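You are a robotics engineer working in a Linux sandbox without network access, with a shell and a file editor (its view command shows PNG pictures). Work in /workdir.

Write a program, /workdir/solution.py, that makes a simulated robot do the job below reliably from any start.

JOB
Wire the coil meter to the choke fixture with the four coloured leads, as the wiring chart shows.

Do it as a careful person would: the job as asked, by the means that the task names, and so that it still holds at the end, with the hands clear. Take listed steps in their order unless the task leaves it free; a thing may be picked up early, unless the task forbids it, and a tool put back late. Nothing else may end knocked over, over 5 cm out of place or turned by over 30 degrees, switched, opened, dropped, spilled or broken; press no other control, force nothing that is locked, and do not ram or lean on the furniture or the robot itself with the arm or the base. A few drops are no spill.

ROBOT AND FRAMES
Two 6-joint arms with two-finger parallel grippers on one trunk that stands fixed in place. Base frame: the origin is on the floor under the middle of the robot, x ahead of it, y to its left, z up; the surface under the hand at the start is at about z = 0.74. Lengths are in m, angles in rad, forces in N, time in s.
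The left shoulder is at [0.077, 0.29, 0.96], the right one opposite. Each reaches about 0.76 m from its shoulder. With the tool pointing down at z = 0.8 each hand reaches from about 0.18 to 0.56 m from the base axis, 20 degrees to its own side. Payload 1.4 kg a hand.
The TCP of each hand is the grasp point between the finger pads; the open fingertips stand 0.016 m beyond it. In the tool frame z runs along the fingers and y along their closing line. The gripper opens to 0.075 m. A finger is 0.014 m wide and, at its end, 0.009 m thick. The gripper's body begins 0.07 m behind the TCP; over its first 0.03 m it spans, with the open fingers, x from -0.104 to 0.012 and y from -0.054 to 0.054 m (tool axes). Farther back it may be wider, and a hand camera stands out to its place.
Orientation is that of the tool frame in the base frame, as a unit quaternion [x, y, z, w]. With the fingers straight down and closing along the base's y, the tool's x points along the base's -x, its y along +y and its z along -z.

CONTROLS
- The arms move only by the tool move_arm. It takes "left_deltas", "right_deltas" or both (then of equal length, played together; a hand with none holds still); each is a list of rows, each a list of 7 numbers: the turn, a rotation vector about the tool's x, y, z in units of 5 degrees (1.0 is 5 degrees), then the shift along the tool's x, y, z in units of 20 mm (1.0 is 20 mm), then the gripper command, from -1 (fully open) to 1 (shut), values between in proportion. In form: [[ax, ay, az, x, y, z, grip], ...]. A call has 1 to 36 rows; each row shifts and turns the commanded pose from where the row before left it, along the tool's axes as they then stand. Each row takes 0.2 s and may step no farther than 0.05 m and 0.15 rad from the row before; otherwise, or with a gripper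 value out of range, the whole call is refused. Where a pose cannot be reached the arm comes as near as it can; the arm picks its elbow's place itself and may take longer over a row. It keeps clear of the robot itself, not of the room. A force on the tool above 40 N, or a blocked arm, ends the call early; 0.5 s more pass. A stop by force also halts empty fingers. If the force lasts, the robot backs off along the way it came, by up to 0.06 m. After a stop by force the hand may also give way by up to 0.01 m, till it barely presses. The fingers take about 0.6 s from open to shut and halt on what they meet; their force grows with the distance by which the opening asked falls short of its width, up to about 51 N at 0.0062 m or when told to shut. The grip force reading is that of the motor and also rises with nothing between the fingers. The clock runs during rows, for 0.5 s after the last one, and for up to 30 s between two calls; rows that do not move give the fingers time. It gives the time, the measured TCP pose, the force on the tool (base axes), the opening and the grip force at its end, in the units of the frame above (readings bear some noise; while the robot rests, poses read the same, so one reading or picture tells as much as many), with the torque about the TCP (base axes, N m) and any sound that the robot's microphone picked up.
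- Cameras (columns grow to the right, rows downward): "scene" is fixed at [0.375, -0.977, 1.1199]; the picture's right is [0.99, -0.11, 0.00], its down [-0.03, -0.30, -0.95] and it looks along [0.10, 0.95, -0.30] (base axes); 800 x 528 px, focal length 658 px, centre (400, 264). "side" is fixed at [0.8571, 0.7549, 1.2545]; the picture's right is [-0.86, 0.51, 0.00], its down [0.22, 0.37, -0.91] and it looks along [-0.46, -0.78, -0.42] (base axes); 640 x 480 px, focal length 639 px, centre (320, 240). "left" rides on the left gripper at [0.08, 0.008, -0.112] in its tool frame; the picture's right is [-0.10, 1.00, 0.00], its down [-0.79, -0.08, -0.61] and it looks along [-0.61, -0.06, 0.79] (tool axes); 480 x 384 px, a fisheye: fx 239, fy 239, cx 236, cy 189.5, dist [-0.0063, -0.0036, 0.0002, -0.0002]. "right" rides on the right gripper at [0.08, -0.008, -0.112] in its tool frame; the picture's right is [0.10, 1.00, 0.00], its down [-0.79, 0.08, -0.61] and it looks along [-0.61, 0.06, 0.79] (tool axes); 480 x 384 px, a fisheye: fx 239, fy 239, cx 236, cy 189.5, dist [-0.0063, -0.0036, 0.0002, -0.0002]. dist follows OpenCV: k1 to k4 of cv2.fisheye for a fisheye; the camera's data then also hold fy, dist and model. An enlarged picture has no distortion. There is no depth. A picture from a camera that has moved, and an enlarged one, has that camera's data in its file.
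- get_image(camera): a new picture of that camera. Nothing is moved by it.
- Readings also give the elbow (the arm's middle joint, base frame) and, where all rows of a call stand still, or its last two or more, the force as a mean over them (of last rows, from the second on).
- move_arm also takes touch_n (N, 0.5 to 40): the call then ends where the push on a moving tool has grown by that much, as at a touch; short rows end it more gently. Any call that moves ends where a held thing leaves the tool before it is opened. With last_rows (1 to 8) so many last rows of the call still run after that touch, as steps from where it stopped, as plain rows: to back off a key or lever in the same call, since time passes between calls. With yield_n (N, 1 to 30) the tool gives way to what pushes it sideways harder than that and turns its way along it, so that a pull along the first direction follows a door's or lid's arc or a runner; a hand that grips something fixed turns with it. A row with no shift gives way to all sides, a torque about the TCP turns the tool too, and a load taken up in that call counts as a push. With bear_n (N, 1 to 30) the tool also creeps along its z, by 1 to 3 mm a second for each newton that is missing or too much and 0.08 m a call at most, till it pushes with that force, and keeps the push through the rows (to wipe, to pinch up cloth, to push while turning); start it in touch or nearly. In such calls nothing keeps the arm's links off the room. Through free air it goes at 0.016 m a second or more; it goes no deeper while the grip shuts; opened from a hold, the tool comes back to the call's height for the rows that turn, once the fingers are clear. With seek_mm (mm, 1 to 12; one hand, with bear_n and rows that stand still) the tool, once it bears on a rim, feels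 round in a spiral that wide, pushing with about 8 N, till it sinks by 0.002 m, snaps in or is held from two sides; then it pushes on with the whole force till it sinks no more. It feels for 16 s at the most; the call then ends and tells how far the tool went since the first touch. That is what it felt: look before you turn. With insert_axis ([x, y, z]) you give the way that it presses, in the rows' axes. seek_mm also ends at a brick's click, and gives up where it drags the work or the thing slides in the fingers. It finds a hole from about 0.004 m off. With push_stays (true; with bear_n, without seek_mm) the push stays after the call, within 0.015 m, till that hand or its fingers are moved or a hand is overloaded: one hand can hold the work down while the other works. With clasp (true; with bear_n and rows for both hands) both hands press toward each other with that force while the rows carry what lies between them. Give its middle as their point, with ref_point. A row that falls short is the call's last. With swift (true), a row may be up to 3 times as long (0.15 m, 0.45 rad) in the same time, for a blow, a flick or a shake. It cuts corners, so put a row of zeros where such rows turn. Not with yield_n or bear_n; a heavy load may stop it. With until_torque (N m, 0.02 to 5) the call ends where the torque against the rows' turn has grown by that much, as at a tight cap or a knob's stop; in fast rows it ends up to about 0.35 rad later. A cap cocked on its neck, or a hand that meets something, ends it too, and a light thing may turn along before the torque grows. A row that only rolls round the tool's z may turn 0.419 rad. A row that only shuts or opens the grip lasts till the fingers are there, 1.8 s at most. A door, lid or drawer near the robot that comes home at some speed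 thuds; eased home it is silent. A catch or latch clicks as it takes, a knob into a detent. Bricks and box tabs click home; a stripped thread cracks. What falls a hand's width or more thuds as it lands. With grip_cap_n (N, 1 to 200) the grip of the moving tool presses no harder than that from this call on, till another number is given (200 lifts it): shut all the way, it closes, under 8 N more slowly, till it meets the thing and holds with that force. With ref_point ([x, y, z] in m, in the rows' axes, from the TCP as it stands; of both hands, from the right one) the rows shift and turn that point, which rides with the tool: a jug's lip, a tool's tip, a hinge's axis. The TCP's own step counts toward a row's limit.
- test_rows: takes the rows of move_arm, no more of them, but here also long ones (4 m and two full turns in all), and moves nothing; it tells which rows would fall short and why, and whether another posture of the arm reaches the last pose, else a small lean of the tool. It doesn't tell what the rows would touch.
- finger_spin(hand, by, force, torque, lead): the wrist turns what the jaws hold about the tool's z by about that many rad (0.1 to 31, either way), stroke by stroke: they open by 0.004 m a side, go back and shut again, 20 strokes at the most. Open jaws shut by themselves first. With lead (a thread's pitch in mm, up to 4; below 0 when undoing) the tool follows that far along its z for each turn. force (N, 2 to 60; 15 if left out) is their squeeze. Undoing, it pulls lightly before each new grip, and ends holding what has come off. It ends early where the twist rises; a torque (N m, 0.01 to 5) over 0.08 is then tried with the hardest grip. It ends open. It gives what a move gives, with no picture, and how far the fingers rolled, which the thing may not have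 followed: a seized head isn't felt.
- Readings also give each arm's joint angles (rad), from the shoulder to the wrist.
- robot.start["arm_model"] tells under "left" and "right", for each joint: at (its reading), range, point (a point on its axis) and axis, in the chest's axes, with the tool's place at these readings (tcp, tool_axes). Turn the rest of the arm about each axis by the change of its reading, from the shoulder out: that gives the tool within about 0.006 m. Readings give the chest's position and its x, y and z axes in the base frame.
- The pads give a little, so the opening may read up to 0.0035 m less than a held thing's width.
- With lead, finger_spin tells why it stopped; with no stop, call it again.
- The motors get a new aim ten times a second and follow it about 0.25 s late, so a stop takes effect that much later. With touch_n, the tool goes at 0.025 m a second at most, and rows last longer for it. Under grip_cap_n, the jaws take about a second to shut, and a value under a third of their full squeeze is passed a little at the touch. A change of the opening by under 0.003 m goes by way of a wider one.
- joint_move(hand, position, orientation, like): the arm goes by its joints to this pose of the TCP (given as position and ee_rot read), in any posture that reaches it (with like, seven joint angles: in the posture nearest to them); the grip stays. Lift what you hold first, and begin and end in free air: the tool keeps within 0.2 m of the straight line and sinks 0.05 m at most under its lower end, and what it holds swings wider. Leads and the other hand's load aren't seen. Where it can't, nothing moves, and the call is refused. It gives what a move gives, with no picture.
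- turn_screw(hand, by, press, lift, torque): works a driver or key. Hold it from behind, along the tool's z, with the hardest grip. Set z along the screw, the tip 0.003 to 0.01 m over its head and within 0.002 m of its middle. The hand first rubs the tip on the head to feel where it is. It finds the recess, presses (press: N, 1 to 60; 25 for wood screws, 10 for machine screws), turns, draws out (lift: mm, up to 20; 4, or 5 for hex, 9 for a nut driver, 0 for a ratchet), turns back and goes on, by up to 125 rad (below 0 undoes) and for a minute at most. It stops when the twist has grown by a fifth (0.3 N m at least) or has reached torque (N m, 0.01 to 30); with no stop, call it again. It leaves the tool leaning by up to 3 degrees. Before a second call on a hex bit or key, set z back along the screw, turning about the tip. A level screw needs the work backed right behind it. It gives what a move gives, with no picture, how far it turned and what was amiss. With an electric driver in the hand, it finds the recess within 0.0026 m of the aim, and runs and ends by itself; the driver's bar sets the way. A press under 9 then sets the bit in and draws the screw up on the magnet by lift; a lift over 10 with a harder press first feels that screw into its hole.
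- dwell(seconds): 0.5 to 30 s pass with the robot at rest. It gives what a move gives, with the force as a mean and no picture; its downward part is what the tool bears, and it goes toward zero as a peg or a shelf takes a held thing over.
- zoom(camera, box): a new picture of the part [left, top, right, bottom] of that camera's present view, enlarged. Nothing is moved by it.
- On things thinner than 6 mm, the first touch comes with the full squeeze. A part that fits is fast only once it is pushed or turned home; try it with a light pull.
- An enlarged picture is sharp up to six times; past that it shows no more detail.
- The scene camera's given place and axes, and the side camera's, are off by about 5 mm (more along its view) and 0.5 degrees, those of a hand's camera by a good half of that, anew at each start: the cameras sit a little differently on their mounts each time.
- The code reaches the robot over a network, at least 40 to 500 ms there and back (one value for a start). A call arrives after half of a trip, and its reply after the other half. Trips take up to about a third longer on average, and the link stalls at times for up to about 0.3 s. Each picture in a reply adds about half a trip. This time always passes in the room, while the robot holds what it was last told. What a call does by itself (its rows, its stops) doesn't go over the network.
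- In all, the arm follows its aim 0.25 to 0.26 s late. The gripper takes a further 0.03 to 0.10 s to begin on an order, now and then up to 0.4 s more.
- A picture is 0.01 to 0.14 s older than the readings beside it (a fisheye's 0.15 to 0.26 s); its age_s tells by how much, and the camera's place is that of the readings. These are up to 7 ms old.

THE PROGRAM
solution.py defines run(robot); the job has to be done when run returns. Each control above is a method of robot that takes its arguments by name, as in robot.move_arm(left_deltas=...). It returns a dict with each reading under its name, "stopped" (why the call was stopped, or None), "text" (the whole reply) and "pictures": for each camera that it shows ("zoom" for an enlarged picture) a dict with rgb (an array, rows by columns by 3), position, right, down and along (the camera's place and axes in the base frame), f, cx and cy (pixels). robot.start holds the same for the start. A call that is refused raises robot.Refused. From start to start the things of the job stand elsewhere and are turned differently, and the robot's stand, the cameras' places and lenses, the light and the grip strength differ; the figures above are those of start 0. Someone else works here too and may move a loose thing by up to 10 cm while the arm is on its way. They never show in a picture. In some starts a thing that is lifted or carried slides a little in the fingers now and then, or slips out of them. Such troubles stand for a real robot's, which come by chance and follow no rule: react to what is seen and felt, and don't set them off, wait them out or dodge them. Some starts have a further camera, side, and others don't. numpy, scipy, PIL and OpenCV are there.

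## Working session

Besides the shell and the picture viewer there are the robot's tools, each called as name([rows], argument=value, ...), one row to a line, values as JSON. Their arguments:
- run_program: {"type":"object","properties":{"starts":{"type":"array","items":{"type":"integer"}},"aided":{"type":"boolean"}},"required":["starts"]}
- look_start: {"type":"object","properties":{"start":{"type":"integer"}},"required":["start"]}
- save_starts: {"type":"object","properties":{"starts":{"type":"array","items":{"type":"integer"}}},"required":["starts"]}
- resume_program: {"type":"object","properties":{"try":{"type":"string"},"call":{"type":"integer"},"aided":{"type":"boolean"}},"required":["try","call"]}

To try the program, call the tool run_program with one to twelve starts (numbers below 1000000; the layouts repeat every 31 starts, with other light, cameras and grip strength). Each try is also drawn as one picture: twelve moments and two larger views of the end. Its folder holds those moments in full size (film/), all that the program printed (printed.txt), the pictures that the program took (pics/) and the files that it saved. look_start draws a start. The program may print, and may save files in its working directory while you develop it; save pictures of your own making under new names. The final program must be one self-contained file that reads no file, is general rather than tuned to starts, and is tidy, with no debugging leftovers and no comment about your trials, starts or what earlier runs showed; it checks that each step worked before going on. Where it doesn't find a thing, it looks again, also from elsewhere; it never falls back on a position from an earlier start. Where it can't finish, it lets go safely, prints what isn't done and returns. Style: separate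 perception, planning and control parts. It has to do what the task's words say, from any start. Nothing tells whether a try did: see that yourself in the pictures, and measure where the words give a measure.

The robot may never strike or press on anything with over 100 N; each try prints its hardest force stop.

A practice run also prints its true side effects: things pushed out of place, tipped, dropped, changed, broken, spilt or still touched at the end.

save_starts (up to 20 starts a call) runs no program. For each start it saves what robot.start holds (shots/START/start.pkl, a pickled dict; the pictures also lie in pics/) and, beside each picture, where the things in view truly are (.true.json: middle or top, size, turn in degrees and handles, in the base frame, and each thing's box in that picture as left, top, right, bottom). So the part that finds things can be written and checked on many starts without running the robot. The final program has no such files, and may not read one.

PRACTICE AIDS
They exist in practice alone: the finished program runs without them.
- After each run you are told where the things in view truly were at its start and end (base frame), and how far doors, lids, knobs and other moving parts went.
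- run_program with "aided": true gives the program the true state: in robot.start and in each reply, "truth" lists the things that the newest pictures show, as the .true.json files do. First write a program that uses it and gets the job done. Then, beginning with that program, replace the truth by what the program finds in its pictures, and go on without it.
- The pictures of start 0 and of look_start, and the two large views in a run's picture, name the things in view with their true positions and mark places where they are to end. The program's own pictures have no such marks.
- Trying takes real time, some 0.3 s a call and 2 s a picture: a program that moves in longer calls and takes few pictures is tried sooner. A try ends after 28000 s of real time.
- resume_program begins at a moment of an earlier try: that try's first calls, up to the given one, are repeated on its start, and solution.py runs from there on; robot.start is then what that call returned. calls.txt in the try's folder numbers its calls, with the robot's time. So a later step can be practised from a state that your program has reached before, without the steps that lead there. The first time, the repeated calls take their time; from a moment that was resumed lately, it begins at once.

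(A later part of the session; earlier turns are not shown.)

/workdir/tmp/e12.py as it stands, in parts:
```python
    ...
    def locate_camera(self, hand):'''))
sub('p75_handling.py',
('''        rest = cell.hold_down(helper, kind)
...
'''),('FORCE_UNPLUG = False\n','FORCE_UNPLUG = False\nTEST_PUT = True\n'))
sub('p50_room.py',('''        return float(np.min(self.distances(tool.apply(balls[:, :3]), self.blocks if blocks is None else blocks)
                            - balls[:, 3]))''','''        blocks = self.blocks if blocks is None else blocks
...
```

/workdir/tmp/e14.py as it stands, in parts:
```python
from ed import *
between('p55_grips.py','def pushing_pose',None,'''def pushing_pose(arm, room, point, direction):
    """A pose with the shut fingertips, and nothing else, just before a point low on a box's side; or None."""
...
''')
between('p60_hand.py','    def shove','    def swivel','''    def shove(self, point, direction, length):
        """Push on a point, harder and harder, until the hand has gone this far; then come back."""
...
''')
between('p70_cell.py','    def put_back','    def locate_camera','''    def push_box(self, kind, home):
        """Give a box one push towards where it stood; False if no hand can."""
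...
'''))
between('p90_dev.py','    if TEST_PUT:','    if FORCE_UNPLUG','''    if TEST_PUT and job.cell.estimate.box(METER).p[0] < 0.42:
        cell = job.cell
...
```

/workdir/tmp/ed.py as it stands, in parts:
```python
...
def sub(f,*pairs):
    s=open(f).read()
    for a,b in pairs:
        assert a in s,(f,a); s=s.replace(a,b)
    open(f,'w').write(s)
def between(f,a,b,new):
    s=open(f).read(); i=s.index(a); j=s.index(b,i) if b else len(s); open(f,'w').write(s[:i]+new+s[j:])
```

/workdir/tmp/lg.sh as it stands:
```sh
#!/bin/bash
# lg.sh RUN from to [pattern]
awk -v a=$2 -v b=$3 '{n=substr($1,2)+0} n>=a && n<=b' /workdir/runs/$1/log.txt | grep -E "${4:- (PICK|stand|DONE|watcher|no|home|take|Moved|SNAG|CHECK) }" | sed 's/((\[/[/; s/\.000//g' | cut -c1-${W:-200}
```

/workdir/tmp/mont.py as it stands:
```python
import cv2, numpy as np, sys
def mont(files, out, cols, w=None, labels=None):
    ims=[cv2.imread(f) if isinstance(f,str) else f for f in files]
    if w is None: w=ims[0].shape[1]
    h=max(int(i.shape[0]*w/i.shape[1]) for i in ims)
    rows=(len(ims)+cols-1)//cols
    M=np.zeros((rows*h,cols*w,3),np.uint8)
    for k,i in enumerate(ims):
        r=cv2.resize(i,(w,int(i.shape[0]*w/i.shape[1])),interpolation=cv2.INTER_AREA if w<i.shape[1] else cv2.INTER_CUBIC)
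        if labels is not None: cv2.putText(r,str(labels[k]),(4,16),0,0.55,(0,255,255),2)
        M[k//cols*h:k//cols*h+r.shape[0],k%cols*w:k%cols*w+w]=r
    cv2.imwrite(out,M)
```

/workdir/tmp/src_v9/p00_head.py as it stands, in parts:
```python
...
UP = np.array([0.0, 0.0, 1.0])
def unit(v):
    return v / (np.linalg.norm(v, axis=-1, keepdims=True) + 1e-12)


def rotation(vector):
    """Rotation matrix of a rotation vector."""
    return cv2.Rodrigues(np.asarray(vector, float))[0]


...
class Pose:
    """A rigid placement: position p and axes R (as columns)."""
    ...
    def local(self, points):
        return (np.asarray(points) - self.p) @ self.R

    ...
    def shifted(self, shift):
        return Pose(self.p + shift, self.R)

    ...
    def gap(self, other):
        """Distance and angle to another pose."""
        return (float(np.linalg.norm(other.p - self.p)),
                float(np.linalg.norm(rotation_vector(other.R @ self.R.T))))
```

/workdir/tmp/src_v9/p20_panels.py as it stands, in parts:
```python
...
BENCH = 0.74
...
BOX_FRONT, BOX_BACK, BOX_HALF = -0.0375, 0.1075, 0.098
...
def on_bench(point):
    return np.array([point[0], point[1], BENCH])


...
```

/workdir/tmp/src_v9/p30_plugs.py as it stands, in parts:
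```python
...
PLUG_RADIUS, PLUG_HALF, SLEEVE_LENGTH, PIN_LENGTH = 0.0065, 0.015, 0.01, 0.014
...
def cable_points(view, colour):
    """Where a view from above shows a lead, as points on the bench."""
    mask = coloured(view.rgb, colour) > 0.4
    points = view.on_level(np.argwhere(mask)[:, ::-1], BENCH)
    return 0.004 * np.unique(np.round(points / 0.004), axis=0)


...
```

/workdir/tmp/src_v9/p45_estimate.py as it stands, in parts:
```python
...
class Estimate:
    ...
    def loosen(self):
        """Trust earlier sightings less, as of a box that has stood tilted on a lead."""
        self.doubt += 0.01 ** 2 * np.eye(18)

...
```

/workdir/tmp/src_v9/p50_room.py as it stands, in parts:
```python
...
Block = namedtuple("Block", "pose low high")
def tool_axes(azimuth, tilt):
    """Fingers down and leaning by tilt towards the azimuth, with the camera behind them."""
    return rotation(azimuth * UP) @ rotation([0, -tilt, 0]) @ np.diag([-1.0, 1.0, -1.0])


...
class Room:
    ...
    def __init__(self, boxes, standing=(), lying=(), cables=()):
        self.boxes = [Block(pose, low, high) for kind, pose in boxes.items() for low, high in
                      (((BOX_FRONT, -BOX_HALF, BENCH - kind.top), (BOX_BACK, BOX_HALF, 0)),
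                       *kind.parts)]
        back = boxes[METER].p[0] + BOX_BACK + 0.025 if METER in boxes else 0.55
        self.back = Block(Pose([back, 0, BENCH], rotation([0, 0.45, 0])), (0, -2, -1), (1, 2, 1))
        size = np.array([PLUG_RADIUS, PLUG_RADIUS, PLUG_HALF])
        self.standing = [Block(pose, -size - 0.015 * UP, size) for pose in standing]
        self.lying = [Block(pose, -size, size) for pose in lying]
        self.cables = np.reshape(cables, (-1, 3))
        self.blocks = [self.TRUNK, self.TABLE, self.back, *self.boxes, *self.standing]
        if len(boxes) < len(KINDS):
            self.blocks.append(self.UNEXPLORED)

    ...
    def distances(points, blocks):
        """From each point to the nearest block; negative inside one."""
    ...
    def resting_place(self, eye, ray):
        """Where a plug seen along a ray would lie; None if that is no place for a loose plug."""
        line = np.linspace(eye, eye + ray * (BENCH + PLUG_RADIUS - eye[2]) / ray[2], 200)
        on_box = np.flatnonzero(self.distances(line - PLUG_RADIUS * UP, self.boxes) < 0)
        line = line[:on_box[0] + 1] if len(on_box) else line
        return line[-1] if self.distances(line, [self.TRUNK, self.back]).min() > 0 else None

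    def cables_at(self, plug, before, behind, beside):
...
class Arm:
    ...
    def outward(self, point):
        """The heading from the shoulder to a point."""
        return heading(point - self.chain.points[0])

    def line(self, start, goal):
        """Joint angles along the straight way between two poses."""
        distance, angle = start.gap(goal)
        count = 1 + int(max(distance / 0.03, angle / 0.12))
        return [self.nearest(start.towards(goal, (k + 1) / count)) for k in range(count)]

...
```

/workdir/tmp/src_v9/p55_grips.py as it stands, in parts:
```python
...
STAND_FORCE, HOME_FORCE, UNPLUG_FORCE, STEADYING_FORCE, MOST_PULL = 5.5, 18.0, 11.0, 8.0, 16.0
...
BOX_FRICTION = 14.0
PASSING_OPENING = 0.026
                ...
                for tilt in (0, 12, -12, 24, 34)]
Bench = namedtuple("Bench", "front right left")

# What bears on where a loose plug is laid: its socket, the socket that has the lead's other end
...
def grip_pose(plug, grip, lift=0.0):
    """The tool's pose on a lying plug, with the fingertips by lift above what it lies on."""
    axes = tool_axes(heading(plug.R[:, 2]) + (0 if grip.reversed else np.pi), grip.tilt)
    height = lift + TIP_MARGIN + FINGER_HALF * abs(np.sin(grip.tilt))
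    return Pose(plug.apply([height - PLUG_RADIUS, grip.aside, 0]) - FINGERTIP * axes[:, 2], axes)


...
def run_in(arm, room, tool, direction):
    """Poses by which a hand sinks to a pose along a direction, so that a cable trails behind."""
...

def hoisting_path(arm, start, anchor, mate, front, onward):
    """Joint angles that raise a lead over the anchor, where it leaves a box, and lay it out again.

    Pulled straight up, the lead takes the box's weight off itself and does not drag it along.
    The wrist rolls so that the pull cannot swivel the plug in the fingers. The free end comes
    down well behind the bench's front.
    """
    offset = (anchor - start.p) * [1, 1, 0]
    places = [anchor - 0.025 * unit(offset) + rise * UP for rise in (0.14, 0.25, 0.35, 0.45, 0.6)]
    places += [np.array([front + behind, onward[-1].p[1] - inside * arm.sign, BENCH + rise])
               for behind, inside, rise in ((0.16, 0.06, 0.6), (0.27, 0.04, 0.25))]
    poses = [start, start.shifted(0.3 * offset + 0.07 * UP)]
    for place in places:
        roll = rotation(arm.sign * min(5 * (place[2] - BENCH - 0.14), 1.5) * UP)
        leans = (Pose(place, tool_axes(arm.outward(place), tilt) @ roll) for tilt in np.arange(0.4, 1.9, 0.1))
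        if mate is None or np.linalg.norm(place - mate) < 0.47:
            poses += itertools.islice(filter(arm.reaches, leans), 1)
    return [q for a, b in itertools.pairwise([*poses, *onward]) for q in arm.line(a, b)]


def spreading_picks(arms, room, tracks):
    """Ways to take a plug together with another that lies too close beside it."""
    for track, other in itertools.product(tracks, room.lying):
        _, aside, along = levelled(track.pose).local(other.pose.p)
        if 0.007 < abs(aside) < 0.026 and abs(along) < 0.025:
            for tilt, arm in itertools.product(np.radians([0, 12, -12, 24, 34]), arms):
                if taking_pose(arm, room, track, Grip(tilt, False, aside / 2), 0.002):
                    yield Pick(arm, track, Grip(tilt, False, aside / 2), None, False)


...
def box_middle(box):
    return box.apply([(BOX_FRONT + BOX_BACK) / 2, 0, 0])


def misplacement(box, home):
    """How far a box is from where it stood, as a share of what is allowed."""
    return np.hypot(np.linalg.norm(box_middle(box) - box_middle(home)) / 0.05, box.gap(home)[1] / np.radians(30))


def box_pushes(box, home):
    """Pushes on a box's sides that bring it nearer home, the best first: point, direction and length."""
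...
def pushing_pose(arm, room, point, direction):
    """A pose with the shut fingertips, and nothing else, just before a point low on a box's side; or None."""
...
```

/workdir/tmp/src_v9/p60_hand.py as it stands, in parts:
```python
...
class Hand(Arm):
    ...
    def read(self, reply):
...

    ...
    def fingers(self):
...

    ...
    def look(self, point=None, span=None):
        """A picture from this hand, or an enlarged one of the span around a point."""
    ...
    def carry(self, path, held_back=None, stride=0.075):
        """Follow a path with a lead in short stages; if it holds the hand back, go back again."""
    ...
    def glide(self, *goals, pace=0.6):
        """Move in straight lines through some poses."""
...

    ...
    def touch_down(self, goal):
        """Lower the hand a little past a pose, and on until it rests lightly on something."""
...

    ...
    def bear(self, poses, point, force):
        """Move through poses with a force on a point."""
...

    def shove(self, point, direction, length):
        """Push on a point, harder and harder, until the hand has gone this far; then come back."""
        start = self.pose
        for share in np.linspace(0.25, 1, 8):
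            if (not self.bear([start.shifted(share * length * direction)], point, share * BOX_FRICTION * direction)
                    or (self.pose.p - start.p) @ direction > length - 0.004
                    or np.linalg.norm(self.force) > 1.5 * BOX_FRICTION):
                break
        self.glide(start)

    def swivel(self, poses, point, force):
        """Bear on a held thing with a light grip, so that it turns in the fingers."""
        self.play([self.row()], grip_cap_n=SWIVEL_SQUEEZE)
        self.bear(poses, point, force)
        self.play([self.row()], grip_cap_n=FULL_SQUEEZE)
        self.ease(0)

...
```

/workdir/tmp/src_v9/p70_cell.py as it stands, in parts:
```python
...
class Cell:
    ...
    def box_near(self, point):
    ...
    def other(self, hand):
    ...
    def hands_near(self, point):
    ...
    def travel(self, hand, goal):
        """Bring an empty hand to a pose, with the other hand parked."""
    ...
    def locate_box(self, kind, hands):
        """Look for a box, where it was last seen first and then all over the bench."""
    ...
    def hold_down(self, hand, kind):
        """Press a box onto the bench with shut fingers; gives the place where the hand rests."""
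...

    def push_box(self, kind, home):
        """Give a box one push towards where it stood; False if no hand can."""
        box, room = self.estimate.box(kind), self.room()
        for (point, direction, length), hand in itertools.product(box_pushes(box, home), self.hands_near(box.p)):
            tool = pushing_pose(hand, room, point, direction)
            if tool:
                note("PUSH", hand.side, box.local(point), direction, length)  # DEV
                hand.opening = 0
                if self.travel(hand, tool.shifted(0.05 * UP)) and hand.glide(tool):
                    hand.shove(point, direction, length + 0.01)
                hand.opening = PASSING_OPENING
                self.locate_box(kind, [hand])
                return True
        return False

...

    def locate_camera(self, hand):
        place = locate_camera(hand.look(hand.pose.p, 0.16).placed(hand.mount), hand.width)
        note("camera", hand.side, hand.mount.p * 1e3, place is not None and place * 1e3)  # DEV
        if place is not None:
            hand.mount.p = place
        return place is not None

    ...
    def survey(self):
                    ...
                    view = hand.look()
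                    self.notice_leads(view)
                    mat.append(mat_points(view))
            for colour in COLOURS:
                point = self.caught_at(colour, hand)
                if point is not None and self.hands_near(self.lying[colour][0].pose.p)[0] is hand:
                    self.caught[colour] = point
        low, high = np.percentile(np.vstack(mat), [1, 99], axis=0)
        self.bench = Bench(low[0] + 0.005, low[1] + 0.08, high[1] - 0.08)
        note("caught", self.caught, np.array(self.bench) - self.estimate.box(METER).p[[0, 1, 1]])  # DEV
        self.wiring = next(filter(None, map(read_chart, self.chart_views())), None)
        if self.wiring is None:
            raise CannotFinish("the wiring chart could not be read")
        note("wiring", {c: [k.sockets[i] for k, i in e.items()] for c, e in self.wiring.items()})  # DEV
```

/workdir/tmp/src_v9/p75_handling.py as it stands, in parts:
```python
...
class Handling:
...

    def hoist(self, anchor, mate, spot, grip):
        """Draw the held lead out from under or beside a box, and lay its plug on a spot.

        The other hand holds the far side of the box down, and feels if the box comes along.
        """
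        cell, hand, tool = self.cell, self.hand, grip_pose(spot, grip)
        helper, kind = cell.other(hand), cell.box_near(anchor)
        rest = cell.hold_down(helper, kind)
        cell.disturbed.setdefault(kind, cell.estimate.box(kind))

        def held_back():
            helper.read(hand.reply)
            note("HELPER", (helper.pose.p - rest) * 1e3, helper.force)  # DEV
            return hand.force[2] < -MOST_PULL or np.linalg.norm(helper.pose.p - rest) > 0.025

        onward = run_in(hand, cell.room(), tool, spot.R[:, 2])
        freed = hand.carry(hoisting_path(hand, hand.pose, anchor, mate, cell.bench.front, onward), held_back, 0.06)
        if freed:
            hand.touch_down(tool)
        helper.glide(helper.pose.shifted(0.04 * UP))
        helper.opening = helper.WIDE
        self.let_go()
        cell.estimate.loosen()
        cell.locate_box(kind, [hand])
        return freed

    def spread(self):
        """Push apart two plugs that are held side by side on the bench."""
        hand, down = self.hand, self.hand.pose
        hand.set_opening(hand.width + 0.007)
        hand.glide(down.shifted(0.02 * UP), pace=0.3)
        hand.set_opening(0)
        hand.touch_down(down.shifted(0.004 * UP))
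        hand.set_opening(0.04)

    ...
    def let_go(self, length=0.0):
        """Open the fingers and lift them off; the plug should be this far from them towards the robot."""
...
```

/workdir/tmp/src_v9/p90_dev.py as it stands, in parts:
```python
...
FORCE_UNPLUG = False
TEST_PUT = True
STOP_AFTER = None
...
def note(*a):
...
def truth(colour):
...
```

```bash
cd /workdir; sed -n 1,60p src/p20_panels.py; cat src/p00_head.py; grep -n "def \|^class " src/p10_view.py src/p20_panels.py src/p40_chart.py src/p45_estimate.py src/p05_chain.py
```

```text
# ======================================================================
# Perception: letters and digits
# ======================================================================

def glyph_shape(ink):
    blurred = cv2.GaussianBlur(np.asarray(ink, np.float32), (0, 0), 0.6).ravel()
    return unit(blurred - blurred.mean())


def font(*rows):
    return {name: glyph_shape([[".+#".index(c) for c in row.split()[i]] for row in rows])
            for i, name in enumerate("ABCDE12345")}


LABEL_FONT = font(
    "...##... ######.. ..+###+. #####+.. #######+ ..+##... .+####+. .+####+. ....##+. .######.",
    "..+##+.. #######. .######+ #######. #######+ +####... +######+ +######+ ...+##+. +##+++#.",
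    "..####.. ##...+#+ +#+...## ##...##+ ##...... #+.##... ##+..+## +#+..### ...###+. +#+.....",
    "..#++#.. ##...+#+ ##...... ##....## ##...... ...##... .....+## .....+#+ ..##+#+. +#+.....",
    "..#+.#.. ##+++##. ##...... ##....## ##++.++. ...##... .....##+ ...+###. .+#.+#+. +######.",
    ".+#..#+. ######+. ##...... ##....## #######. ...##... ....###. ...+###. .+#.+#+. ###++###",
    ".##++##. ##...+#+ ##...... ##....## ##+++++. ...##... ..+##+.. .....##+ ##..+#+. .....+##",
    ".######. ##....## ##....++ ##....## ##...... ...##... .+##.... .+....## ######## ......##",
    "+#+..+#+ ##....## +##...## ##...##+ ##...... ...##... +##..... ##+..+## ++++###+ ##+..+##",
    "##....## #######+ .######. #######. ######## +++####+ ######## +######+ .....#+. +######+",
    "##....## ######+. ..+###.. #####+.. ######## ######## ######## ..####+. .....#+. .+####..")
CHART_FONT = font(
    ".+####+. +#####+. .+####+. +#####+. +######+ ...+#### .+####+. .+####+. ...####. +######+",
    ".+####+. #######+ +######+ +######+ +######+ +####### +######+ +######+ ..#####. +######+",
    ".######. ###..##+ ###..### +##..### +###.... ######## ###+.### ###..### ..#####. +##.....",
    ".##+###. ###..##+ ###..### +##..### +###.... ...##### ###..### +++..### .+##+##. +#####+.",
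    ".##++##. #######. ###..... +##..### +####++. ...##### ....+##+ ...+###+ .##++##. +######+",
    ".##++##. #######. ###..... +##..### +######+ ...##### ....###. ...####. .##.+##. +##..###",
    "+##+.##+ ###..##+ ###..... +##..### +###+... ...##### ..+###.. .....### +##.+##. .....###",
    "+###+##+ ###..### ###..### +##..### +###.... ...##### .+###... ###..### ###+###+ ###..###",
    "+######+ ###..##+ ###..### +##+.### +###.... ...##### .###.... ###..### ######## ###.+###",
    "###..### #######+ +######+ +######+ +######+ ...##### ######## +######+ ....###. +######+",
    "+#+..+## +#####+. .+####+. +#####+. +######+ ...##### ######## .+####+. ....+##. .+####+.")


def read_glyph(patch, shapes, names):
    """Likeness, from -1 to 1, of the dark mark amid a light upright patch to each name."""
    dark, light = np.percentile(patch, [3, 85])
    ink = np.clip((light - patch) / max(light - dark, 1.0), 0, 1).astype(np.float32)
    count, _, stats, middles = cv2.connectedComponentsWithStats(np.uint8(ink > 0.45))
    if count < 2 or dark > 0.8 * light:
        return np.zeros(len(names))
    off_centre = np.linalg.norm(middles[1:] / patch.shape[::-1] - 0.5, axis=1)
    left, top, width, height, _ = stats[1 + np.argmax(stats[1:, 4] * np.exp(-12 * off_centre ** 2))]
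    mark = cv2.resize(ink[top:top + height, left:left + width], (8, 11),
                      interpolation=cv2.INTER_AREA)
    return np.array([glyph_shape(mark) @ shapes[name] for name in names])


# ======================================================================
# Perception: the meter and the fixture
# ======================================================================

"""Wire the coil meter to the choke fixture with four leads, as the wiring chart shows."""
import copy
import functools
import itertools
from collections import namedtuple

import cv2
import numpy as np
from scipy.cluster.hierarchy import fclusterdata
from scipy.sparse.csgraph import dijkstra
from scipy.spatial.distance import cdist
from scipy.spatial.transform import Rotation

cv2.setNumThreads(1)

# ======================================================================
# Geometry
# ======================================================================

UP = np.array([0.0, 0.0, 1.0])


def unit(v):
    return v / (np.linalg.norm(v, axis=-1, keepdims=True) + 1e-12)


def rotation(vector):
    """Rotation matrix of a rotation vector."""
    return cv2.Rodrigues(np.asarray(vector, float))[0]


def rotation_vector(matrix):
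    return Rotation.from_matrix(matrix).as_rotvec()


def nearest_rotation(matrix):
    u, _, vt = np.linalg.svd(np.asarray(matrix, float))
    return u @ vt


def turn_onto(a, b):
    """The smallest rotation that takes the direction a to the direction b."""
    axis = np.cross(a, b)
    return rotation(unit(axis) * np.arctan2(np.linalg.norm(axis), np.dot(a, b)))


def angle_between(a, b):
    return float(np.arccos(np.clip(np.dot(unit(a), unit(b)), -1.0, 1.0)))


def heading(v):
    return float(np.arctan2(v[1], v[0]))


def bearing(angle):
    """The level unit vector with this heading."""
    return np.array([np.cos(angle), np.sin(angle), 0.0])


def wrap(angle):
    return (angle + np.pi) % (2 * np.pi) - np.pi


class Pose:
    """A rigid placement: position p and axes R (as columns)."""

    def __init__(self, p, R=None):
        self.p = np.array(p, float)
        self.R = np.eye(3) if R is None else np.array(R, float)

    def __matmul__(self, other):
        return Pose(self.apply(other.p), self.R @ other.R)

    def apply(self, points):
        return np.asarray(points) @ self.R.T + self.p

    def local(self, points):
        return (np.asarray(points) - self.p) @ self.R

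    def inverse(self):
        return Pose(-self.p @ self.R, self.R.T)

    def shifted(self, shift):
        return Pose(self.p + shift, self.R)

    def turned(self, turn, about):
        return Pose(about + turn @ (self.p - about), turn @ self.R)

    def towards(self, other, share):
        turn = rotation(share * rotation_vector(other.R @ self.R.T))
        return Pose(self.p + share * (other.p - self.p), turn @ self.R)

    def gap(self, other):
        """Distance and angle to another pose."""
        return (float(np.linalg.norm(other.p - self.p)),
                float(np.linalg.norm(rotation_vector(other.R @ self.R.T))))


src/p10_view.py:5:class View:
src/p10_view.py:8:    def __init__(self, data):
src/p10_view.py:19:    def placed(self, pose):
src/p10_view.py:24:    def _stretch(self, angle):
src/p10_view.py:28:    def project(self, points):
src/p10_view.py:38:    def rays(self, pixels):
src/p10_view.py:50:    def on_level(self, pixels, height):
src/p10_view.py:54:    def shows(self, pixels, margin=2):
src/p10_view.py:57:    def scale_at(self, point):
src/p10_view.py:63:def sample(image, pixels):
src/p10_view.py:70:class Plan:
src/p10_view.py:73:    def __init__(self, view, height, cell):
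src/p10_view.py:83:    def of(self, image):
src/p10_view.py:87:def peaks(score, apart, least):
src/p10_view.py:94:def edge_normals(view, points, tangents, rising):
src/p10_view.py:102:def find_edges(image, pixels, normals, reach):
src/p10_view.py:123:def fit_outline(view, image, outline, guess, spread, reaches, least_rise):
src/p20_panels.py:7:def glyph_shape(ink):
src/p20_panels.py:12:def font(*rows):
src/p20_panels.py:43:def read_glyph(patch, shapes, names):
src/p20_panels.py:76:def socket_place(index):
src/p20_panels.py:80:def on_bench(point):
src/p20_panels.py:84:def nearest_foot(box, point):
src/p20_panels.py:90:def panel_edges():
src/p20_panels.py:105:def plate_edges(kind):
src/p20_panels.py:120:def edge_directions(image):
src/p20_panels.py:127:def match_edges(directions, pixels, normals):
src/p20_panels.py:137:def panel_guesses(view, kind):
src/p20_panels.py:160:def align_box(view, kind, guess, reach):
src/p20_panels.py:191:def fit_box(view, kind, guess):
src/p20_panels.py:195:    def outline(pose):
src/p20_panels.py:206:def labels_agree(view, kind, pose):
src/p20_panels.py:220:def kind_by_colour(view, pose):
src/p20_panels.py:227:def find_box(view, kind):
src/p20_panels.py:234:def measure_box(view, kind, guess, reach):
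src/p20_panels.py:244:def mat_points(view):
src/p40_chart.py:7:def bar_candidates(view, colour):
src/p40_chart.py:24:def find_chart(view):
src/p40_chart.py:51:def chart_pixels(view, warp, shares, rows):
src/p40_chart.py:56:def chart_extent(view):
src/p40_chart.py:65:def read_chart(view):
src/p45_estimate.py:7:class Estimate:
src/p45_estimate.py:17:    def __init__(self):
src/p45_estimate.py:20:    def add_arm(self, side, chain, reading):
src/p45_estimate.py:25:    def loosen(self):
src/p45_estimate.py:29:    def offsets(self, side):
src/p45_estimate.py:32:    def box(self, kind):
src/p45_estimate.py:36:    def observe(self, side, chain, reading, kind, sighting):
src/p05_chain.py:7:class Chain:
src/p05_chain.py:12:    def __init__(self, model, chest):
src/p05_chain.py:25:    def links(self, q):
src/p05_chain.py:34:    def pose(self, q):
src/p05_chain.py:37:    def jacobian(self, q, point):
src/p05_chain.py:42:    def angles(self, pose):
src/p05_chain.py:44:        def planar(v):
```

```bash
cd /workdir; cat tmp/t43.py tmp/t44.py tmp/lib.py; W=250 tmp/lg.sh 033_start86 28 42 " (noticed|sight|PICK|take|play|go_to_see) " | cut -c1-200;  W=250 tmp/lg.sh 033_start86 540 562 " (noticed|PICK|go_to_see|END) " | cut -c1-200
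```

```text
from lib import *
W={'red':(0,1),'yellow':(1,0),'blue':(3,3),'green':(4,4)}
D4=float(sys.argv[1]) if len(sys.argv)>1 else -0.08
nrel=0
for st in range(31):
    d=start(st); T=things(st); chest=Pose(d['chest position'],nearest_rotation(np.array(d['chest axes']).T)); E=Estimate(); E.state[[3,9]]=D4
    arms=[Arm(s,Chain(d['arm_model'][s],chest),E) for s in ('left','right')]
    boxes={k:true_box(T,k) for k in KINDS}; m=boxes[METER].p; bench=Bench(m[0]-.215,m[1]-.63,m[1]+.4)
    L={c:[] for c in COLOURS}
    for t in T:
        if 'plug' in t['name']:
            h=np.radians(t['yaw']-90); p=np.array(t['centre'])+-0.003*bearing(h); p[2]=BENCH+PLUG_RADIUS; L[t['name'].split()[0]].append(lying_plug(p,h))
    standing=[]; s=f'{st:2d} {m[0]:.2f} '; t0=time.time(); tm=0
    room=Room(boxes); s+=''.join('.' if in_the_open(arms,room,Track(p,0,0)) else c[0] for c in COLOURS for p in L[c])
    t1=time.time()
    for a in arms:
        for g in (PLUGGING_GRIP,Grip(np.radians(24))):
            q=side_spot(a,room,Errand(m,None,np.zeros((0,3)),[],bench),g)
            s+=' %.2f/%.2f'%((q.p[0]-bench.front,q.p[1]-m[1]) if q else (9,9))
        if q:
            ok=[any(a.reaches(Pose(pl,tool_axes(a.outward(pl),t)@rotation(a.sign*min(5*(pl[2]-BENCH-.14),1.5)*UP))) for t in np.arange(.4,1.9,.1)) for pl in [np.array([bench.front+b,q.p[1]-i*a.sign,BENCH+r]) for b,i,r in ((.16,.06,.6),(.27,.04,.25))]]
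            s+=' '+''.join('+' if o else '-' for o in ok)
    s+=' %.1fs'%(time.time()-t1)
    for c in ('green','red','yellow','blue'):
        mate=None
        for k in (KINDS if c in('yellow','blue') else KINDS[::-1]):
            sock=boxes[k].apply(socket_place(W[c][KINDS.index(k)]))
            room=Room(boxes,standing,[p for v in L.values() for p in v]); t=time.time()
            az=[[plugging_azimuth(a,room,boxes[k],sock,held_pose(g)) for g in DIRECT_GRIPS] for a in arms]
            t=time.time()
            pk=next(possible_picks(arms,room,boxes[k],Errand(sock,mate,np.zeros((0,3)),[],bench),[Track(p,0,0) for p in L[c]]),None); tm=max(tm,time.time()-t)
            s+=f'|{c[0]}{k.name[0]} '+''.join(str(sum(z is not None for z in a)) for a in az)
            if pk is None: s+=' NONE '
            else:
                s+=' '+pk.arm.side[0].upper()+('!' if pk.spot and not pk.regrip else '')+f'{np.degrees(pk.grip.tilt):.0f}'
                if pk.spot: nrel+=1; s+=f'>{np.linalg.norm(pk.spot.p-pk.track.pose.p)*100:.0f},{np.degrees(wrap(heading(pk.spot.R[:,2])-heading(pk.track.pose.R[:,2]))):.0f}'
                L[c].remove(pk.track.pose)
            standing.append(upright_plug(sock,0,0)); mate=sock
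    print(s,f'{tm:.1f}s')
print(nrel)
from lib import *
rng=np.random.default_rng(0)
W={'red':(0,1),'yellow':(1,0),'blue':(3,3),'green':(4,4)}
for st in (1,3,4,5,9,14,15,18,20,24,29):
    d=start(st); T=things(st); chest=Pose(d['chest position'],nearest_rotation(np.array(d['chest axes']).T)); E=Estimate()
    arms=[Arm(s,Chain(d['arm_model'][s],chest),E) for s in ('left','right')]
    home={k:true_box(T,k) for k in KINDS}; s=f'{st:2d}'; t0=time.time()
    for k,turn,shift in ((FIXTURE,.37,[.05,-.045,0]),(FIXTURE,-.6,[-.04,-.035,0]),(METER,.6,[-.04,.035,0]),(FIXTURE,0,[-.07,-.03,0])):
        boxes=dict(home); boxes[k]=home[k].turned(rotation(turn*UP),box_middle(home[k])).shifted(shift); s+=f' | {misplacement(boxes[k],home[k]):.2f}'
        for n in range(5):
            b=boxes[k]
            if misplacement(b,home[k])<.65: break
            room=Room(boxes,[upright_plug(boxes[kk].apply(socket_place(W[c][KINDS.index(kk)])),0,0) for c in W for kk in KINDS])
            for (p,dr,l),a in itertools.product(box_pushes(b,home[k]),arms):
                t=pushing_pose(a,room,p,dr)
                if t: break
            else: s+=' none'; break
            m=np.cross(p-on_bench(box_middle(b)),dr)/.075; sh=l/(1+m@m); boxes[k]=b.turned(rotation(sh*m/.075),box_middle(b)).shifted(sh*dr)
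            s+=f' {a.side[0]}{np.degrees(heading(b.R.T@dr)):.0f}:{misplacement(boxes[k],home[k]):.2f}'
    print(s,f'{time.time()-t0:.1f}s')
import sys,pickle,json,time,glob,os
sys.path.insert(0,'/workdir/tmp')
exec(''.join(open(f).read() for f in sorted(glob.glob('/workdir/src/p[0-8]*.py'))))
np.set_printoptions(precision=3,suppress=True,linewidth=200)
from mont import mont
def start(st): return pickle.load(open(f'/workdir/shots/{st}/start.pkl','rb'))
def things(st):
    T={}
    for f in glob.glob(f'/workdir/shots/{st}/pics/*.true.json'):
        for t in json.load(open(f))['things']: T[(t['name'],tuple(t['centre']))]=t
    return list(T.values())
def true_box(T,kind):
    m=[t for t in T if kind.name in t['name']]
    if not m: return None
    m=m[0]; az=np.radians(m['yaw']+90); c=np.array(m['centre'])-0.035*bearing(az); c[2]=kind.top
    return Pose(c,rotation(az*UP))
def dots(v,px,col=(255,0,255),im=None,k=1):
    if im is None: im=cv2.resize(v.rgb.clip(0,255).astype(np.uint8)[:,:,::-1].copy(),None,fx=k,fy=k,interpolation=cv2.INTER_CUBIC)
    for p in (np.asarray(px).reshape(-1,2)+.5)*k-.5:
        if np.abs(p).max()<1e4: cv2.circle(im,tuple(np.round(p*16).astype(int).tolist()),14,col,-1,cv2.LINE_AA,4)
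    return im
def note(*a): print(*[round(x,3) if isinstance(x,float) else x for x in a])
class Run:
    def __init__(s,name):
        s.dir=glob.glob(f'/workdir/runs/*{name}')[0] if not os.path.isdir(f'/workdir/runs/{name}') else f'/workdir/runs/{name}'
        calls=[int(l.split()[0]) for l in open(s.dir+'/calls.txt') if l.split()[-1] in ('zoom','get_image')]
        files=sorted([f for f in glob.glob(s.dir+'/pics/*.png') if not os.path.basename(f).startswith('000')],key=lambda f:int(os.path.basename(f).split('_')[0]))
        s.files=dict(zip(calls,files)); s.rec={}
        with open(s.dir+'/views.pkl','rb') as f:
            while True:
                try: r=pickle.load(f)
                except EOFError: break
                s.rec[r['call']]=r
        s.log=open(s.dir+'/log.txt').read().split('\n')
    def img(s,n): return cv2.imread(s.files[n])
    def view(s,n):
        d=json.load(open(s.files[n][:-4]+'.json')); d['rgb']=s.img(n)[:,:,::-1]
        v=View(d)
        if n in s.rec: v.pose=Pose(s.rec[n]['p'],s.rec[n]['R'])
        return v
    def tool(s,n): r=s.rec[n]; return Pose(r['p'],r['R'])@Pose(*r['mount']).inverse()
    def show(s,ns,out='a.png',cols=4,scale=1.0):
        T=[]
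        for n in ns:
            n=min((k for k in s.files if k>=n),default=max(s.files)); im=s.img(n); cv2.putText(im,str(n),(5,25),0,.9,(255,0,255),2); T.append(cv2.resize(im,None,fx=scale,fy=scale,interpolation=cv2.INTER_AREA))
        mont(T,'/workdir/tmp/'+out,cols)
#28 59s play right 19 [0.228 -0.500 0.988] strain 2.1 F (1.200 -0.700 0.500) w 0.075 
#29 62s play left 12 [0.485 0.542 0.849] strain 5.7 F (-1.400 -0.600 0.800) w 0.075 
#30 62s sight yellow 1 74 [1.2 -0.4 3.9 139.8 -0.0 0.0] [-1.7 0.6 -0.7 0.0 0.0 0.0]
#30 62s sight yellow 1 74 [2.0 0.1 1.6 139.9 0.1 0.0] [-1.7 0.2 -0.6 -0.0 -0.1 -0.0]
#30 62s noticed yellow [0.486 0.532 0.746] 139.8) ([0.457 0.499 0.747] 139.9))
#30 62s sight blue 0.371 23 [-0.3 -1.6 0.2 122.2 -0.4 0.0] [-0.023 0.062 -0.144 0.003 0.370 0]
#31 62s sight yellow 1 72 [0.6 -0.1 4.5 142.0 6.3 0.0] [-1.5 0.5 -0.8 -1.8 -5.2 -0.0]
#31 62s PICK yellow left [0.534 -0.045 0.817] -160.1 34   ([0.382 0.552 0.746] 180.0) [0.491 0.532 0.746] -129.0 90) ([0.464 0.497 0.746] -129.0 90))
#32 68s play left 21 [0.524 -0.047 0.870] strain 2.7 F (0 -0.100 0.100) w 0.030 
#33 68s sight yellow 0.274 17 [-2.9 0.7 -9.7 9.8 6.7 0.0] [0.1 0.3 0.9 -7.3 -1.2 -0.0]
#34 71s play left 8 [0.480 -0.009 0.816] strain 2.0 F (-1 -0.600 0.100) w 0.030 
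#34 71s go_to_see right [0.534 -0.045 0.817] [0.514 -0.050 0.913]
#35 76s play left 22 [0.228 0.499 0.991] strain 1.272 F (1.300 0.900 0.900) w 0.030 
#36 81s play right 19 [0.515 -0.049 0.915] strain 2.2 F (-1.500 -1 -0.100) w 0.075 
#37 81s sight yellow 0.600 42 [-0.3 -4.6 -5.9 162.2 0.2 0.0] [1.120 -0.404 1.017 -0.178 -0.228 0]
#37 81s sight yellow 0.432 32 [1.9 2.0 -10.6 -112.2 -0.0 0.0] [-0.285 -0.233 0.647 0.156 0.036 -0]
#37 81s sight yellow 0.405 30 [-2.5 2.8 6.2 -74.1 0.0 0.0] [0.238 -0.082 -0.550 0.806 0.007 -0]
#37 81s sight yellow 0.457 32 [-3.4 4.3 -6.1 67.3 -0.0 0.0] [0.665 -0.498 0.187 -0.060 0.018 -0]
#38 81s sight yellow 0.424 28 [2.2 4.4 -3.3 -123.1 18.6 0.0] [-0.4 -0.3 -0.4 9.1 -14.3 -0.0]
#38 81s sight yellow 0.597 37 [-1.0 -4.0 3.1 11.9 -41.8 0.0] [0.2 0.2 -1.3 -2.3 5.2 -0.0]
#38 81s sight yellow 0.257 19 [0.6 1.4 -10.6 -95.0 2.4 0.0] [-0.1 -0.1 0.6 2.4 -3.0 -0.0]
#38 81s sight yellow 0.516 32 [-1.2 -1.9 7.2 -3.4 -45.6 0.0] [0.3 0.1 -2.0 -1.9 6.1 0.0]
#38 81s sight yellow 0.338 23 [-5.0 -1.6 6.3 -122.4 14.1 0.0] [-0.0 -0.1 -0.6 8.4 -11.1 -0.0]
#38 81s sight yellow 0.403 25 [-4.6 -0.8 -1.0 -14.1 -37.8 0.0] [0.1 0.1 0.0 -2.6 1.4 -0.0]
#38 81s sight yellow 0.186 13 [-2.0 3.5 -6.0 68.2 -3.9 0.0] [-0.3 0.2 0.8 1.7 2.7 -0.0]
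#38 81s sight yellow 0.387 24 [-0.6 -3.2 0.2 43.2 -48.6 0.0] [0.4 2.5 -1.1 -13.1 2.9 0.0]
#38 81s go_to_see left [0.485 0.533 0.746] [0.482 0.532 0.845]
#39 89s play right 19 [0.226 -0.497 0.989] strain 2.3 F (0.700 -0.400 1) w 0.075 
#40 92s play left 12 [0.481 0.535 0.846] strain 3.5 F (0 -0.100 0.500) w 0.030 
#41 92s sight yellow 1 74 [0.9 -0.2 1.8 139.5 -0.0 0.0] [-1.020 0.380 -0.377 -0.001 0.015 -0]
#41 92s sight yellow 1 74 [0.9 -0.6 2.8 140.1 0.1 0.0] [-1.3 0.2 -0.5 -0.0 -0.1 0.0]
#41 92s noticed yellow [0.486 0.532 0.746] 139.5) ([0.458 0.498 0.746] 140.1))
#41 92s sight blue 0.339 21 [0.6 5.1 0.4 120.9 -0.1 0.0] [0.232 -0.261 -0.184 -0.074 0.130 -0]
#42 92s sight yellow 1 72 [1.7 -0.2 2.7 142.4 6.5 0.0] [-1.7 0.6 -0.8 -2.0 -5.4 -0.0]
#42 92s sight yellow 1 72 [-0.1 -0.3 2.7 140.6 4.0 0.0] [-0.6 0.1 -0.3 -0.5 -3.3 0.0]
#42 92s PICK yellow left [0.458 0.498 0.746] 140.1 -32   None [0.491 0.532 0.746] -129.0 90) ([0.464 0.497 0.746] -129.0 90))
#540 970s go_to_see right [0.376 -0.378 0.740] [0.373 -0.378 0.839]
#542 974s go_to_see right [0.293 -0.259 0.745] [0.289 -0.259 0.844]
#544 977s go_to_see right [0.341 -0.288 0.740] [0.286 -0.289 0.936]
#546 979s go_to_see right [0.431 -0.288 0.740] [0.376 -0.289 0.936]
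#548 982s go_to_see right [0.541 -0.288 0.740] [0.486 -0.288 0.936]
#550 984s go_to_see left [0.341 0.092 0.740] [0.289 0.109 0.936]
#553 992s go_to_see left [0.431 0.092 0.740] [0.378 0.106 0.936]
#556 994s END green fixture 2 0
#556 994s go_to_see left [0.523 0.228 0.847] [0.453 0.233 1.007]
#558 1001s go_to_see left [0.617 0.275 0.769] [0.547 0.277 0.929]
#560 1004s go_to_see left [0.564 0.250 0.810] [0.544 0.251 0.907]
```

```bash
cd /workdir; sed -n 60,90p src/p20_panels.py; sed -n 238,253p src/p20_panels.py; sed -n 1,62p src/p10_view.py; diff -rq src tmp/src_v9
```

```text
BENCH = 0.74
SOCKET_PITCH = 0.036
LABEL_X, LABEL_HALF = -0.025, 0.009
BOX_FRONT, BOX_BACK, BOX_HALF = -0.0375, 0.1075, 0.098

# A box's frame: origin in the middle socket, x to its back, y to its left, z up.
# plate is the depth of its name plate's middle; parts are (low, high) corners of what stands on it.
BoxKind = namedtuple("BoxKind", "name sockets top plate parts")
METER = BoxKind("meter", "ABCDE", BENCH + 0.048, 0.023,
                (((0.0675, -BOX_HALF, 0), (BOX_BACK, BOX_HALF, 0.06)),))
FIXTURE = BoxKind("fixture", "12345", BENCH + 0.034, 0.016,
                  (((0.04, -0.072, 0), (0.1, 0.072, 0.03)),))
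KINDS = (METER, FIXTURE)


def socket_place(index):
    return np.array([0.0, (2 - index) * SOCKET_PITCH, 0.0])


def on_bench(point):
    return np.array([point[0], point[1], BENCH])


def nearest_foot(box, point):
    """The point of a box's footprint that is nearest to a point."""
    x, y, _ = box.local(point)
    return on_bench(box.apply([np.clip(x, BOX_FRONT, BOX_BACK), np.clip(y, -BOX_HALF, BOX_HALF), 0]))


def panel_edges():
        pose = first.pose @ Pose([0, shift * SOCKET_PITCH, 0])
        if first.met > 60 and labels_agree(view, kind, pose) >= 1:
            return fit_box(view, kind, pose) if shift else first
    return None


def mat_points(view):
    """Where a view from above shows the bench's mat, which fills most of its middle."""
    plan = Plan(view, BENCH, 0.008)
    r, g, b = np.log(np.moveaxis(plan.of(cv2.GaussianBlur(view.rgb, (0, 0), 1.5)), -1, 0) + 10)
    shade = np.stack([(g + b) / 2 - r, b - g, 0.12 * g], axis=-1)
    middle = np.linalg.norm(plan.pixels - view.centre, axis=-1) < 0.3 * view.size[1]
    alike = plan.valid & (np.abs(shade - np.median(shade[middle], axis=0)).max(axis=-1) < 0.065)
    _, patches = cv2.connectedComponents(cv2.morphologyEx(np.uint8(alike), cv2.MORPH_OPEN, np.ones((3, 3))),
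                                         connectivity=4)
    return plan.points[np.isin(patches, patches[middle & (patches > 0)])]
# ======================================================================
# Perception: pictures
# ======================================================================

class View:
    """A picture with its camera model; the camera's axes are right, down, along."""

    def __init__(self, data):
        axes = np.transpose([data["right"], data["down"], data["along"]])
        self.pose = Pose(data["position"], nearest_rotation(axes))
        self.f = float(data["f"])
        self.focal = np.array([self.f, data.get("fy", self.f)], float)
        self.centre = np.array([data["cx"], data["cy"]], float) - 0.5
        self.fisheye = np.array(data["dist"], float) if data.get("model") == "fisheye" else None
        self.rgb = np.asarray(data["rgb"], np.float32)
        self.green = np.ascontiguousarray(self.rgb[..., 1])
        self.size = np.array(self.rgb.shape[1::-1])

    def placed(self, pose):
        view = copy.copy(self)
        view.pose = pose
        return view

    def _stretch(self, angle):
        k, a = self.fisheye, angle * angle
        return 1 + a * (k[0] + a * (k[1] + a * (k[2] + a * k[3])))

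    def project(self, points):
        q = self.pose.local(points)
        if self.fisheye is None:
            plane = q[..., :2] / np.maximum(q[..., 2:], 1e-4)
        else:
            radius = np.linalg.norm(q[..., :2], axis=-1, keepdims=True) + 1e-12
            angle = np.minimum(np.arctan2(radius, q[..., 2:]), 1.8)
            plane = q[..., :2] / radius * angle * self._stretch(angle)
        return plane * self.focal + self.centre

    def rays(self, pixels):
        plane = (np.asarray(pixels, float) - self.centre) / self.focal
        if self.fisheye is None:
            q = np.concatenate([plane, np.ones_like(plane[..., :1])], -1)
        else:
            radius = np.linalg.norm(plane, axis=-1, keepdims=True) + 1e-12
            angle = radius
            for _ in range(4):
                angle = radius / self._stretch(angle)
            q = np.concatenate([plane / radius * np.sin(angle), np.cos(angle)], -1)
        return unit(q) @ self.pose.R.T

    def on_level(self, pixels, height):
        rays = self.rays(pixels)
        return self.pose.p + rays * (height - self.pose.p[2]) / np.minimum(rays[..., 2:], -0.02)

    def shows(self, pixels, margin=2):
        return np.all((pixels >= margin) & (pixels <= self.size - 1 - margin), axis=-1)

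    def scale_at(self, point):
        """Pixels per metre at a point."""
        q = self.pose.local(point)
        return self.f / (np.linalg.norm(q) if self.fisheye is not None else max(q[2], 1e-3))
```

```bash
cd /workdir/tmp; cat > e47.py <<'E'
from ed import *
sub('p50_room.py',
('''        self.boxes = [Block(pose, low, high) for kind, pose in boxes.items() for low, high in
                      (((BOX_FRONT, -BOX_HALF, BENCH - kind.top), (BOX_BACK, BOX_HALF, 0)),
                       *kind.parts)]
''','''        self.parts = [Block(pose, *kind.part) for kind, pose in boxes.items()]
        self.boxes = self.parts + [Block(pose, (BOX_FRONT, -BOX_HALF, BENCH - kind.top), (BOX_BACK, BOX_HALF, 0))
                                   for kind, pose in boxes.items()]
'''),
('''        return line[-1] if self.distances(line, [self.TRUNK, self.back]).min() > 0 else None
''','''        barred = [self.TRUNK, self.back, *self.parts]
        return line[-1] if self.distances(line - PLUG_RADIUS * UP, barred).min() > 0 else None
'''))
sub('p20_panels.py',
('parts are (low, high) corners of what stands on it.','part is the low and high corner of what stands on it.'),
('"name sockets top plate parts"','"name sockets top plate part"'),
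('''0.023,
                (((0.0675, -BOX_HALF, 0), (BOX_BACK, BOX_HALF, 0.06)),))''','0.023, ((0.0675, -BOX_HALF, 0), (BOX_BACK, BOX_HALF, 0.06)))'),
('''0.016,
                  (((0.04, -0.072, 0), (0.1, 0.072, 0.03)),))''','0.016, ((0.04, -0.072, 0), (0.1, 0.072, 0.03)))'))
between('p55_grips.py','def hoisting_path(','def spreading_picks(','''def hoisting_path(arm, start, anchor, mate, landing, onward):
    """Joint angles that raise a lead over the anchor, where it leaves a box, and lay it out again.

    Pulled straight up, the lead takes the box's weight off itself and does not drag it along.
    The wrist rolls so that the pull cannot swivel the plug in the fingers. The free end comes
    down at about the landing.
    """
    offset = (anchor - start.p) * [1, 1, 0]
    places = [anchor - 0.025 * unit(offset) + rise * UP for rise in (0.14, 0.25, 0.35, 0.45, 0.6)]
    places += [landing + 0.6 * UP, on_bench(landing + onward[0].p) / 2 + [0.085, 0, BENCH / 2 + 0.25]]
    poses = [start, start.shifted(0.3 * offset + 0.07 * UP)]
    for place in places:
        roll = rotation(arm.sign * min(5 * (place[2] - BENCH - 0.14), 1.5) * UP)
        leans = (Pose(place, tool_axes(arm.outward(place), tilt) @ roll) for tilt in np.arange(0.4, 1.9, 0.1))
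        if mate is None or np.linalg.norm(place - mate) < 0.47:
            poses += itertools.islice(filter(arm.reaches, leans), 1)
    return [q for a, b in itertools.pairwise([*poses, *onward]) for q in arm.line(a, b)]


def lookout(arm, spot, grip):
    """A pose over a spot from which the camera of the hand that holds the plug sees the bench's edges."""
    poses = [grip_pose(spot, grip._replace(tilt=tilt), 0.12) for tilt in (-0.15, 0, 0.15, 0.3)]
    return next(filter(arm.reaches, poses), poses[-1])


def way_in(bench, cable):
    """The way in from those of the bench's edges that a cable reaches; zero if there are none."""
    x, y, _ = cable.T
    beyond = [x < bench.front + 0.01, y < bench.right - 0.9 * SIDE_MARGIN, y > bench.left + 0.9 * SIDE_MARGIN]
    return (np.sum(beyond, axis=1) > 4) @ np.array([[0.07, 0, 0], [0, 0.05, 0], [0, -0.05, 0]])


''')
sub('p55_grips.py',
('on_bench(landing + onward[0].p) / 2 + [0.085, 0, BENCH / 2 + 0.25]]','on_bench((landing + onward[0].p) / 2) + [0.085, 0, 0.25]]'),
('''Bench = namedtuple("Bench", "front right left")
''','''
# The bench's front edge, and how far to its sides plugs may be laid: to within a margin of the edges.
Bench = namedtuple("Bench", "front right left")
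SIDE_MARGIN = 0.08
'''))
sub('p70_cell.py',
('low[1] + 0.08, high[1] - 0.08','low[1] + SIDE_MARGIN, high[1] - SIDE_MARGIN'))
between('p70_cell.py','    def push_box(','    def locate_camera(','''    def push_box(self, kind, home, skip):
        """Give a box one push towards where it stood, passing over some of the best; False if no hand can."""
        box, room = self.estimate.box(kind), self.room()
        pushes = box_pushes(box, home)[skip:]
        for (point, direction, length), hand in itertools.product(pushes, self.hands_near(box.p)):
            tool = pushing_pose(hand, room, point, direction)
            if tool:
                note("PUSH", hand.side, box.local(point), direction, length)  # DEV
                hand.opening = 0
                if self.travel(hand, tool.shifted(0.05 * UP)) and hand.glide(tool):
                    hand.shove(point, direction, length + 0.01)
                hand.opening = PASSING_OPENING
                self.locate_box(kind, [hand])
                return True
        return False

    def put_back(self):
        """Push back the boxes that freeing a lead has moved much, for as long as that helps."""
        for kind, home in self.disturbed.items():
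            failures = 0
            for most in (0.85, *[0.65] * 5):
                amiss = misplacement(self.estimate.box(kind), home)
                note("PUT", kind.name, amiss, box_middle(self.estimate.box(kind)) - box_middle(home), np.degrees(self.estimate.box(kind).gap(home)[1]))  # DEV
                if amiss < most or failures == 2 or not self.push_box(kind, home, 4 * failures):
                    break
                failures += misplacement(self.estimate.box(kind), home) > amiss - 0.03

''')
between('p60_hand.py','    def shove(','    def swivel(','''    def shove(self, point, direction, length):
        """Push on a point, as hard as it takes, until the hand has gone this far; then come back."""
        start, gone, force = self.pose, 0.0, 0.25 * BOX_FRICTION
        while gone < length - 0.003 and force < 1.6 * BOX_FRICTION:
            if not self.bear([start.shifted(gone * direction)], point + gone * direction, force * direction):
                break
            progress = max((self.pose.p - start.p) @ direction - gone, 0)
            gone, force = gone + progress, force + 0.18 * BOX_FRICTION * (progress < 0.003)
        self.glide(start)

''')
between('p75_handling.py','    def hoist(','    def spread(','''    def lay_out(self, anchor, mate, landing, spot, grip, held_back=None):
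        """Raise the held lead and let it down again, with its plug over a spot; False if that failed."""
        hand = self.hand
        onward = run_in(hand, self.cell.room(), grip_pose(spot, grip), spot.R[:, 2])
        return hand.carry(hoisting_path(hand, hand.pose, anchor, mate, landing, onward), held_back, 0.06)

    def keep_on_bench(self, landing, spot, grip):
        """Look at a lead just laid out, and lay it out farther in while it reaches an edge of the bench."""
        hand = self.hand
        for _ in range(3):
            hand.glide(lookout(hand, spot, grip))
            cable = cable_points(hand.look(), self.colour)
            inward = way_in(self.cell.bench, cable[np.linalg.norm(cable - spot.p, axis=1) < 0.35])
            note("EDGE", self.colour, inward, landing, truth(self.colour))  # DEV
            if not inward.any():
                return hand.carry(hand.line(hand.pose, grip_pose(spot, grip, 0.008)))
            landing = landing + inward
            if not self.lay_out(landing, None, landing, spot, grip):
                return False
        return True

    def hoist(self, anchor, mate, spot, grip):
        """Draw the held lead out from under or beside a box, and lay its plug on a spot.

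        The other hand holds the far side of the box down, and feels if the box comes along.
        """
        cell, hand = self.cell, self.hand
        helper, kind = cell.other(hand), cell.box_near(anchor)
        rest = cell.hold_down(helper, kind)
        cell.disturbed.setdefault(kind, cell.estimate.box(kind))

        def held_back():
            helper.read(hand.reply)
            note("HELPER", (helper.pose.p - rest) * 1e3, helper.force)  # DEV
            return hand.force[2] < -MOST_PULL or np.linalg.norm(helper.pose.p - rest) > 0.025

        landing = np.array([cell.bench.front + 0.19, spot.p[1] - 0.07 * hand.sign, BENCH])
        freed = self.lay_out(anchor, mate, landing, spot, grip, held_back)
        helper.glide(helper.pose.shifted(0.04 * UP))
        helper.opening = helper.WIDE
        if freed and self.keep_on_bench(landing, spot, grip):
            hand.touch_down(grip_pose(spot, grip))
        self.let_go()
        cell.estimate.loosen()
        cell.locate_box(kind, [hand])
        return freed

''')
sub('p90_dev.py',('TEST_PUT = True','TEST_PUT = False'))
E
python e47.py; grep -n "\.parts\|\.part\b" ../src/*.py; python build.py; grep -h " caught " ../runs/03*/log.txt | grep -o "\[[^]]*\]$"
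```

```text
../src/p50_room.py:45:        self.parts = [Block(pose, *kind.part) for kind, pose in boxes.items()]
../src/p50_room.py:46:        self.boxes = self.parts + [Block(pose, (BOX_FRONT, -BOX_HALF, BENCH - kind.top), (BOX_BACK, BOX_HALF, 0))
../src/p50_room.py:84:        barred = [self.TRUNK, self.back, *self.parts]
2764 lines
[-0.215 -0.637 0.397]
[-0.215 -0.631 0.406]
[-0.213 -0.627 0.386]
[-0.216 -0.636 0.400]
[-0.211 -0.632 0.399]
[-0.216 -0.619 0.389]
[-0.216 -0.619 0.390]
[-0.217 -0.622 0.394]
[-0.219 -0.640 0.406]
[-0.222 -0.634 0.401]
[-0.221 -0.639 0.396]
[-0.217 -0.633 0.401]
[-0.219 -0.618 0.399]
[-0.225 -0.629 0.398]
[-0.214 -0.633 0.396]
[-0.219 -0.628 0.396]
[-0.217 -0.624 0.407]
[-0.218 -0.621 0.399]
```

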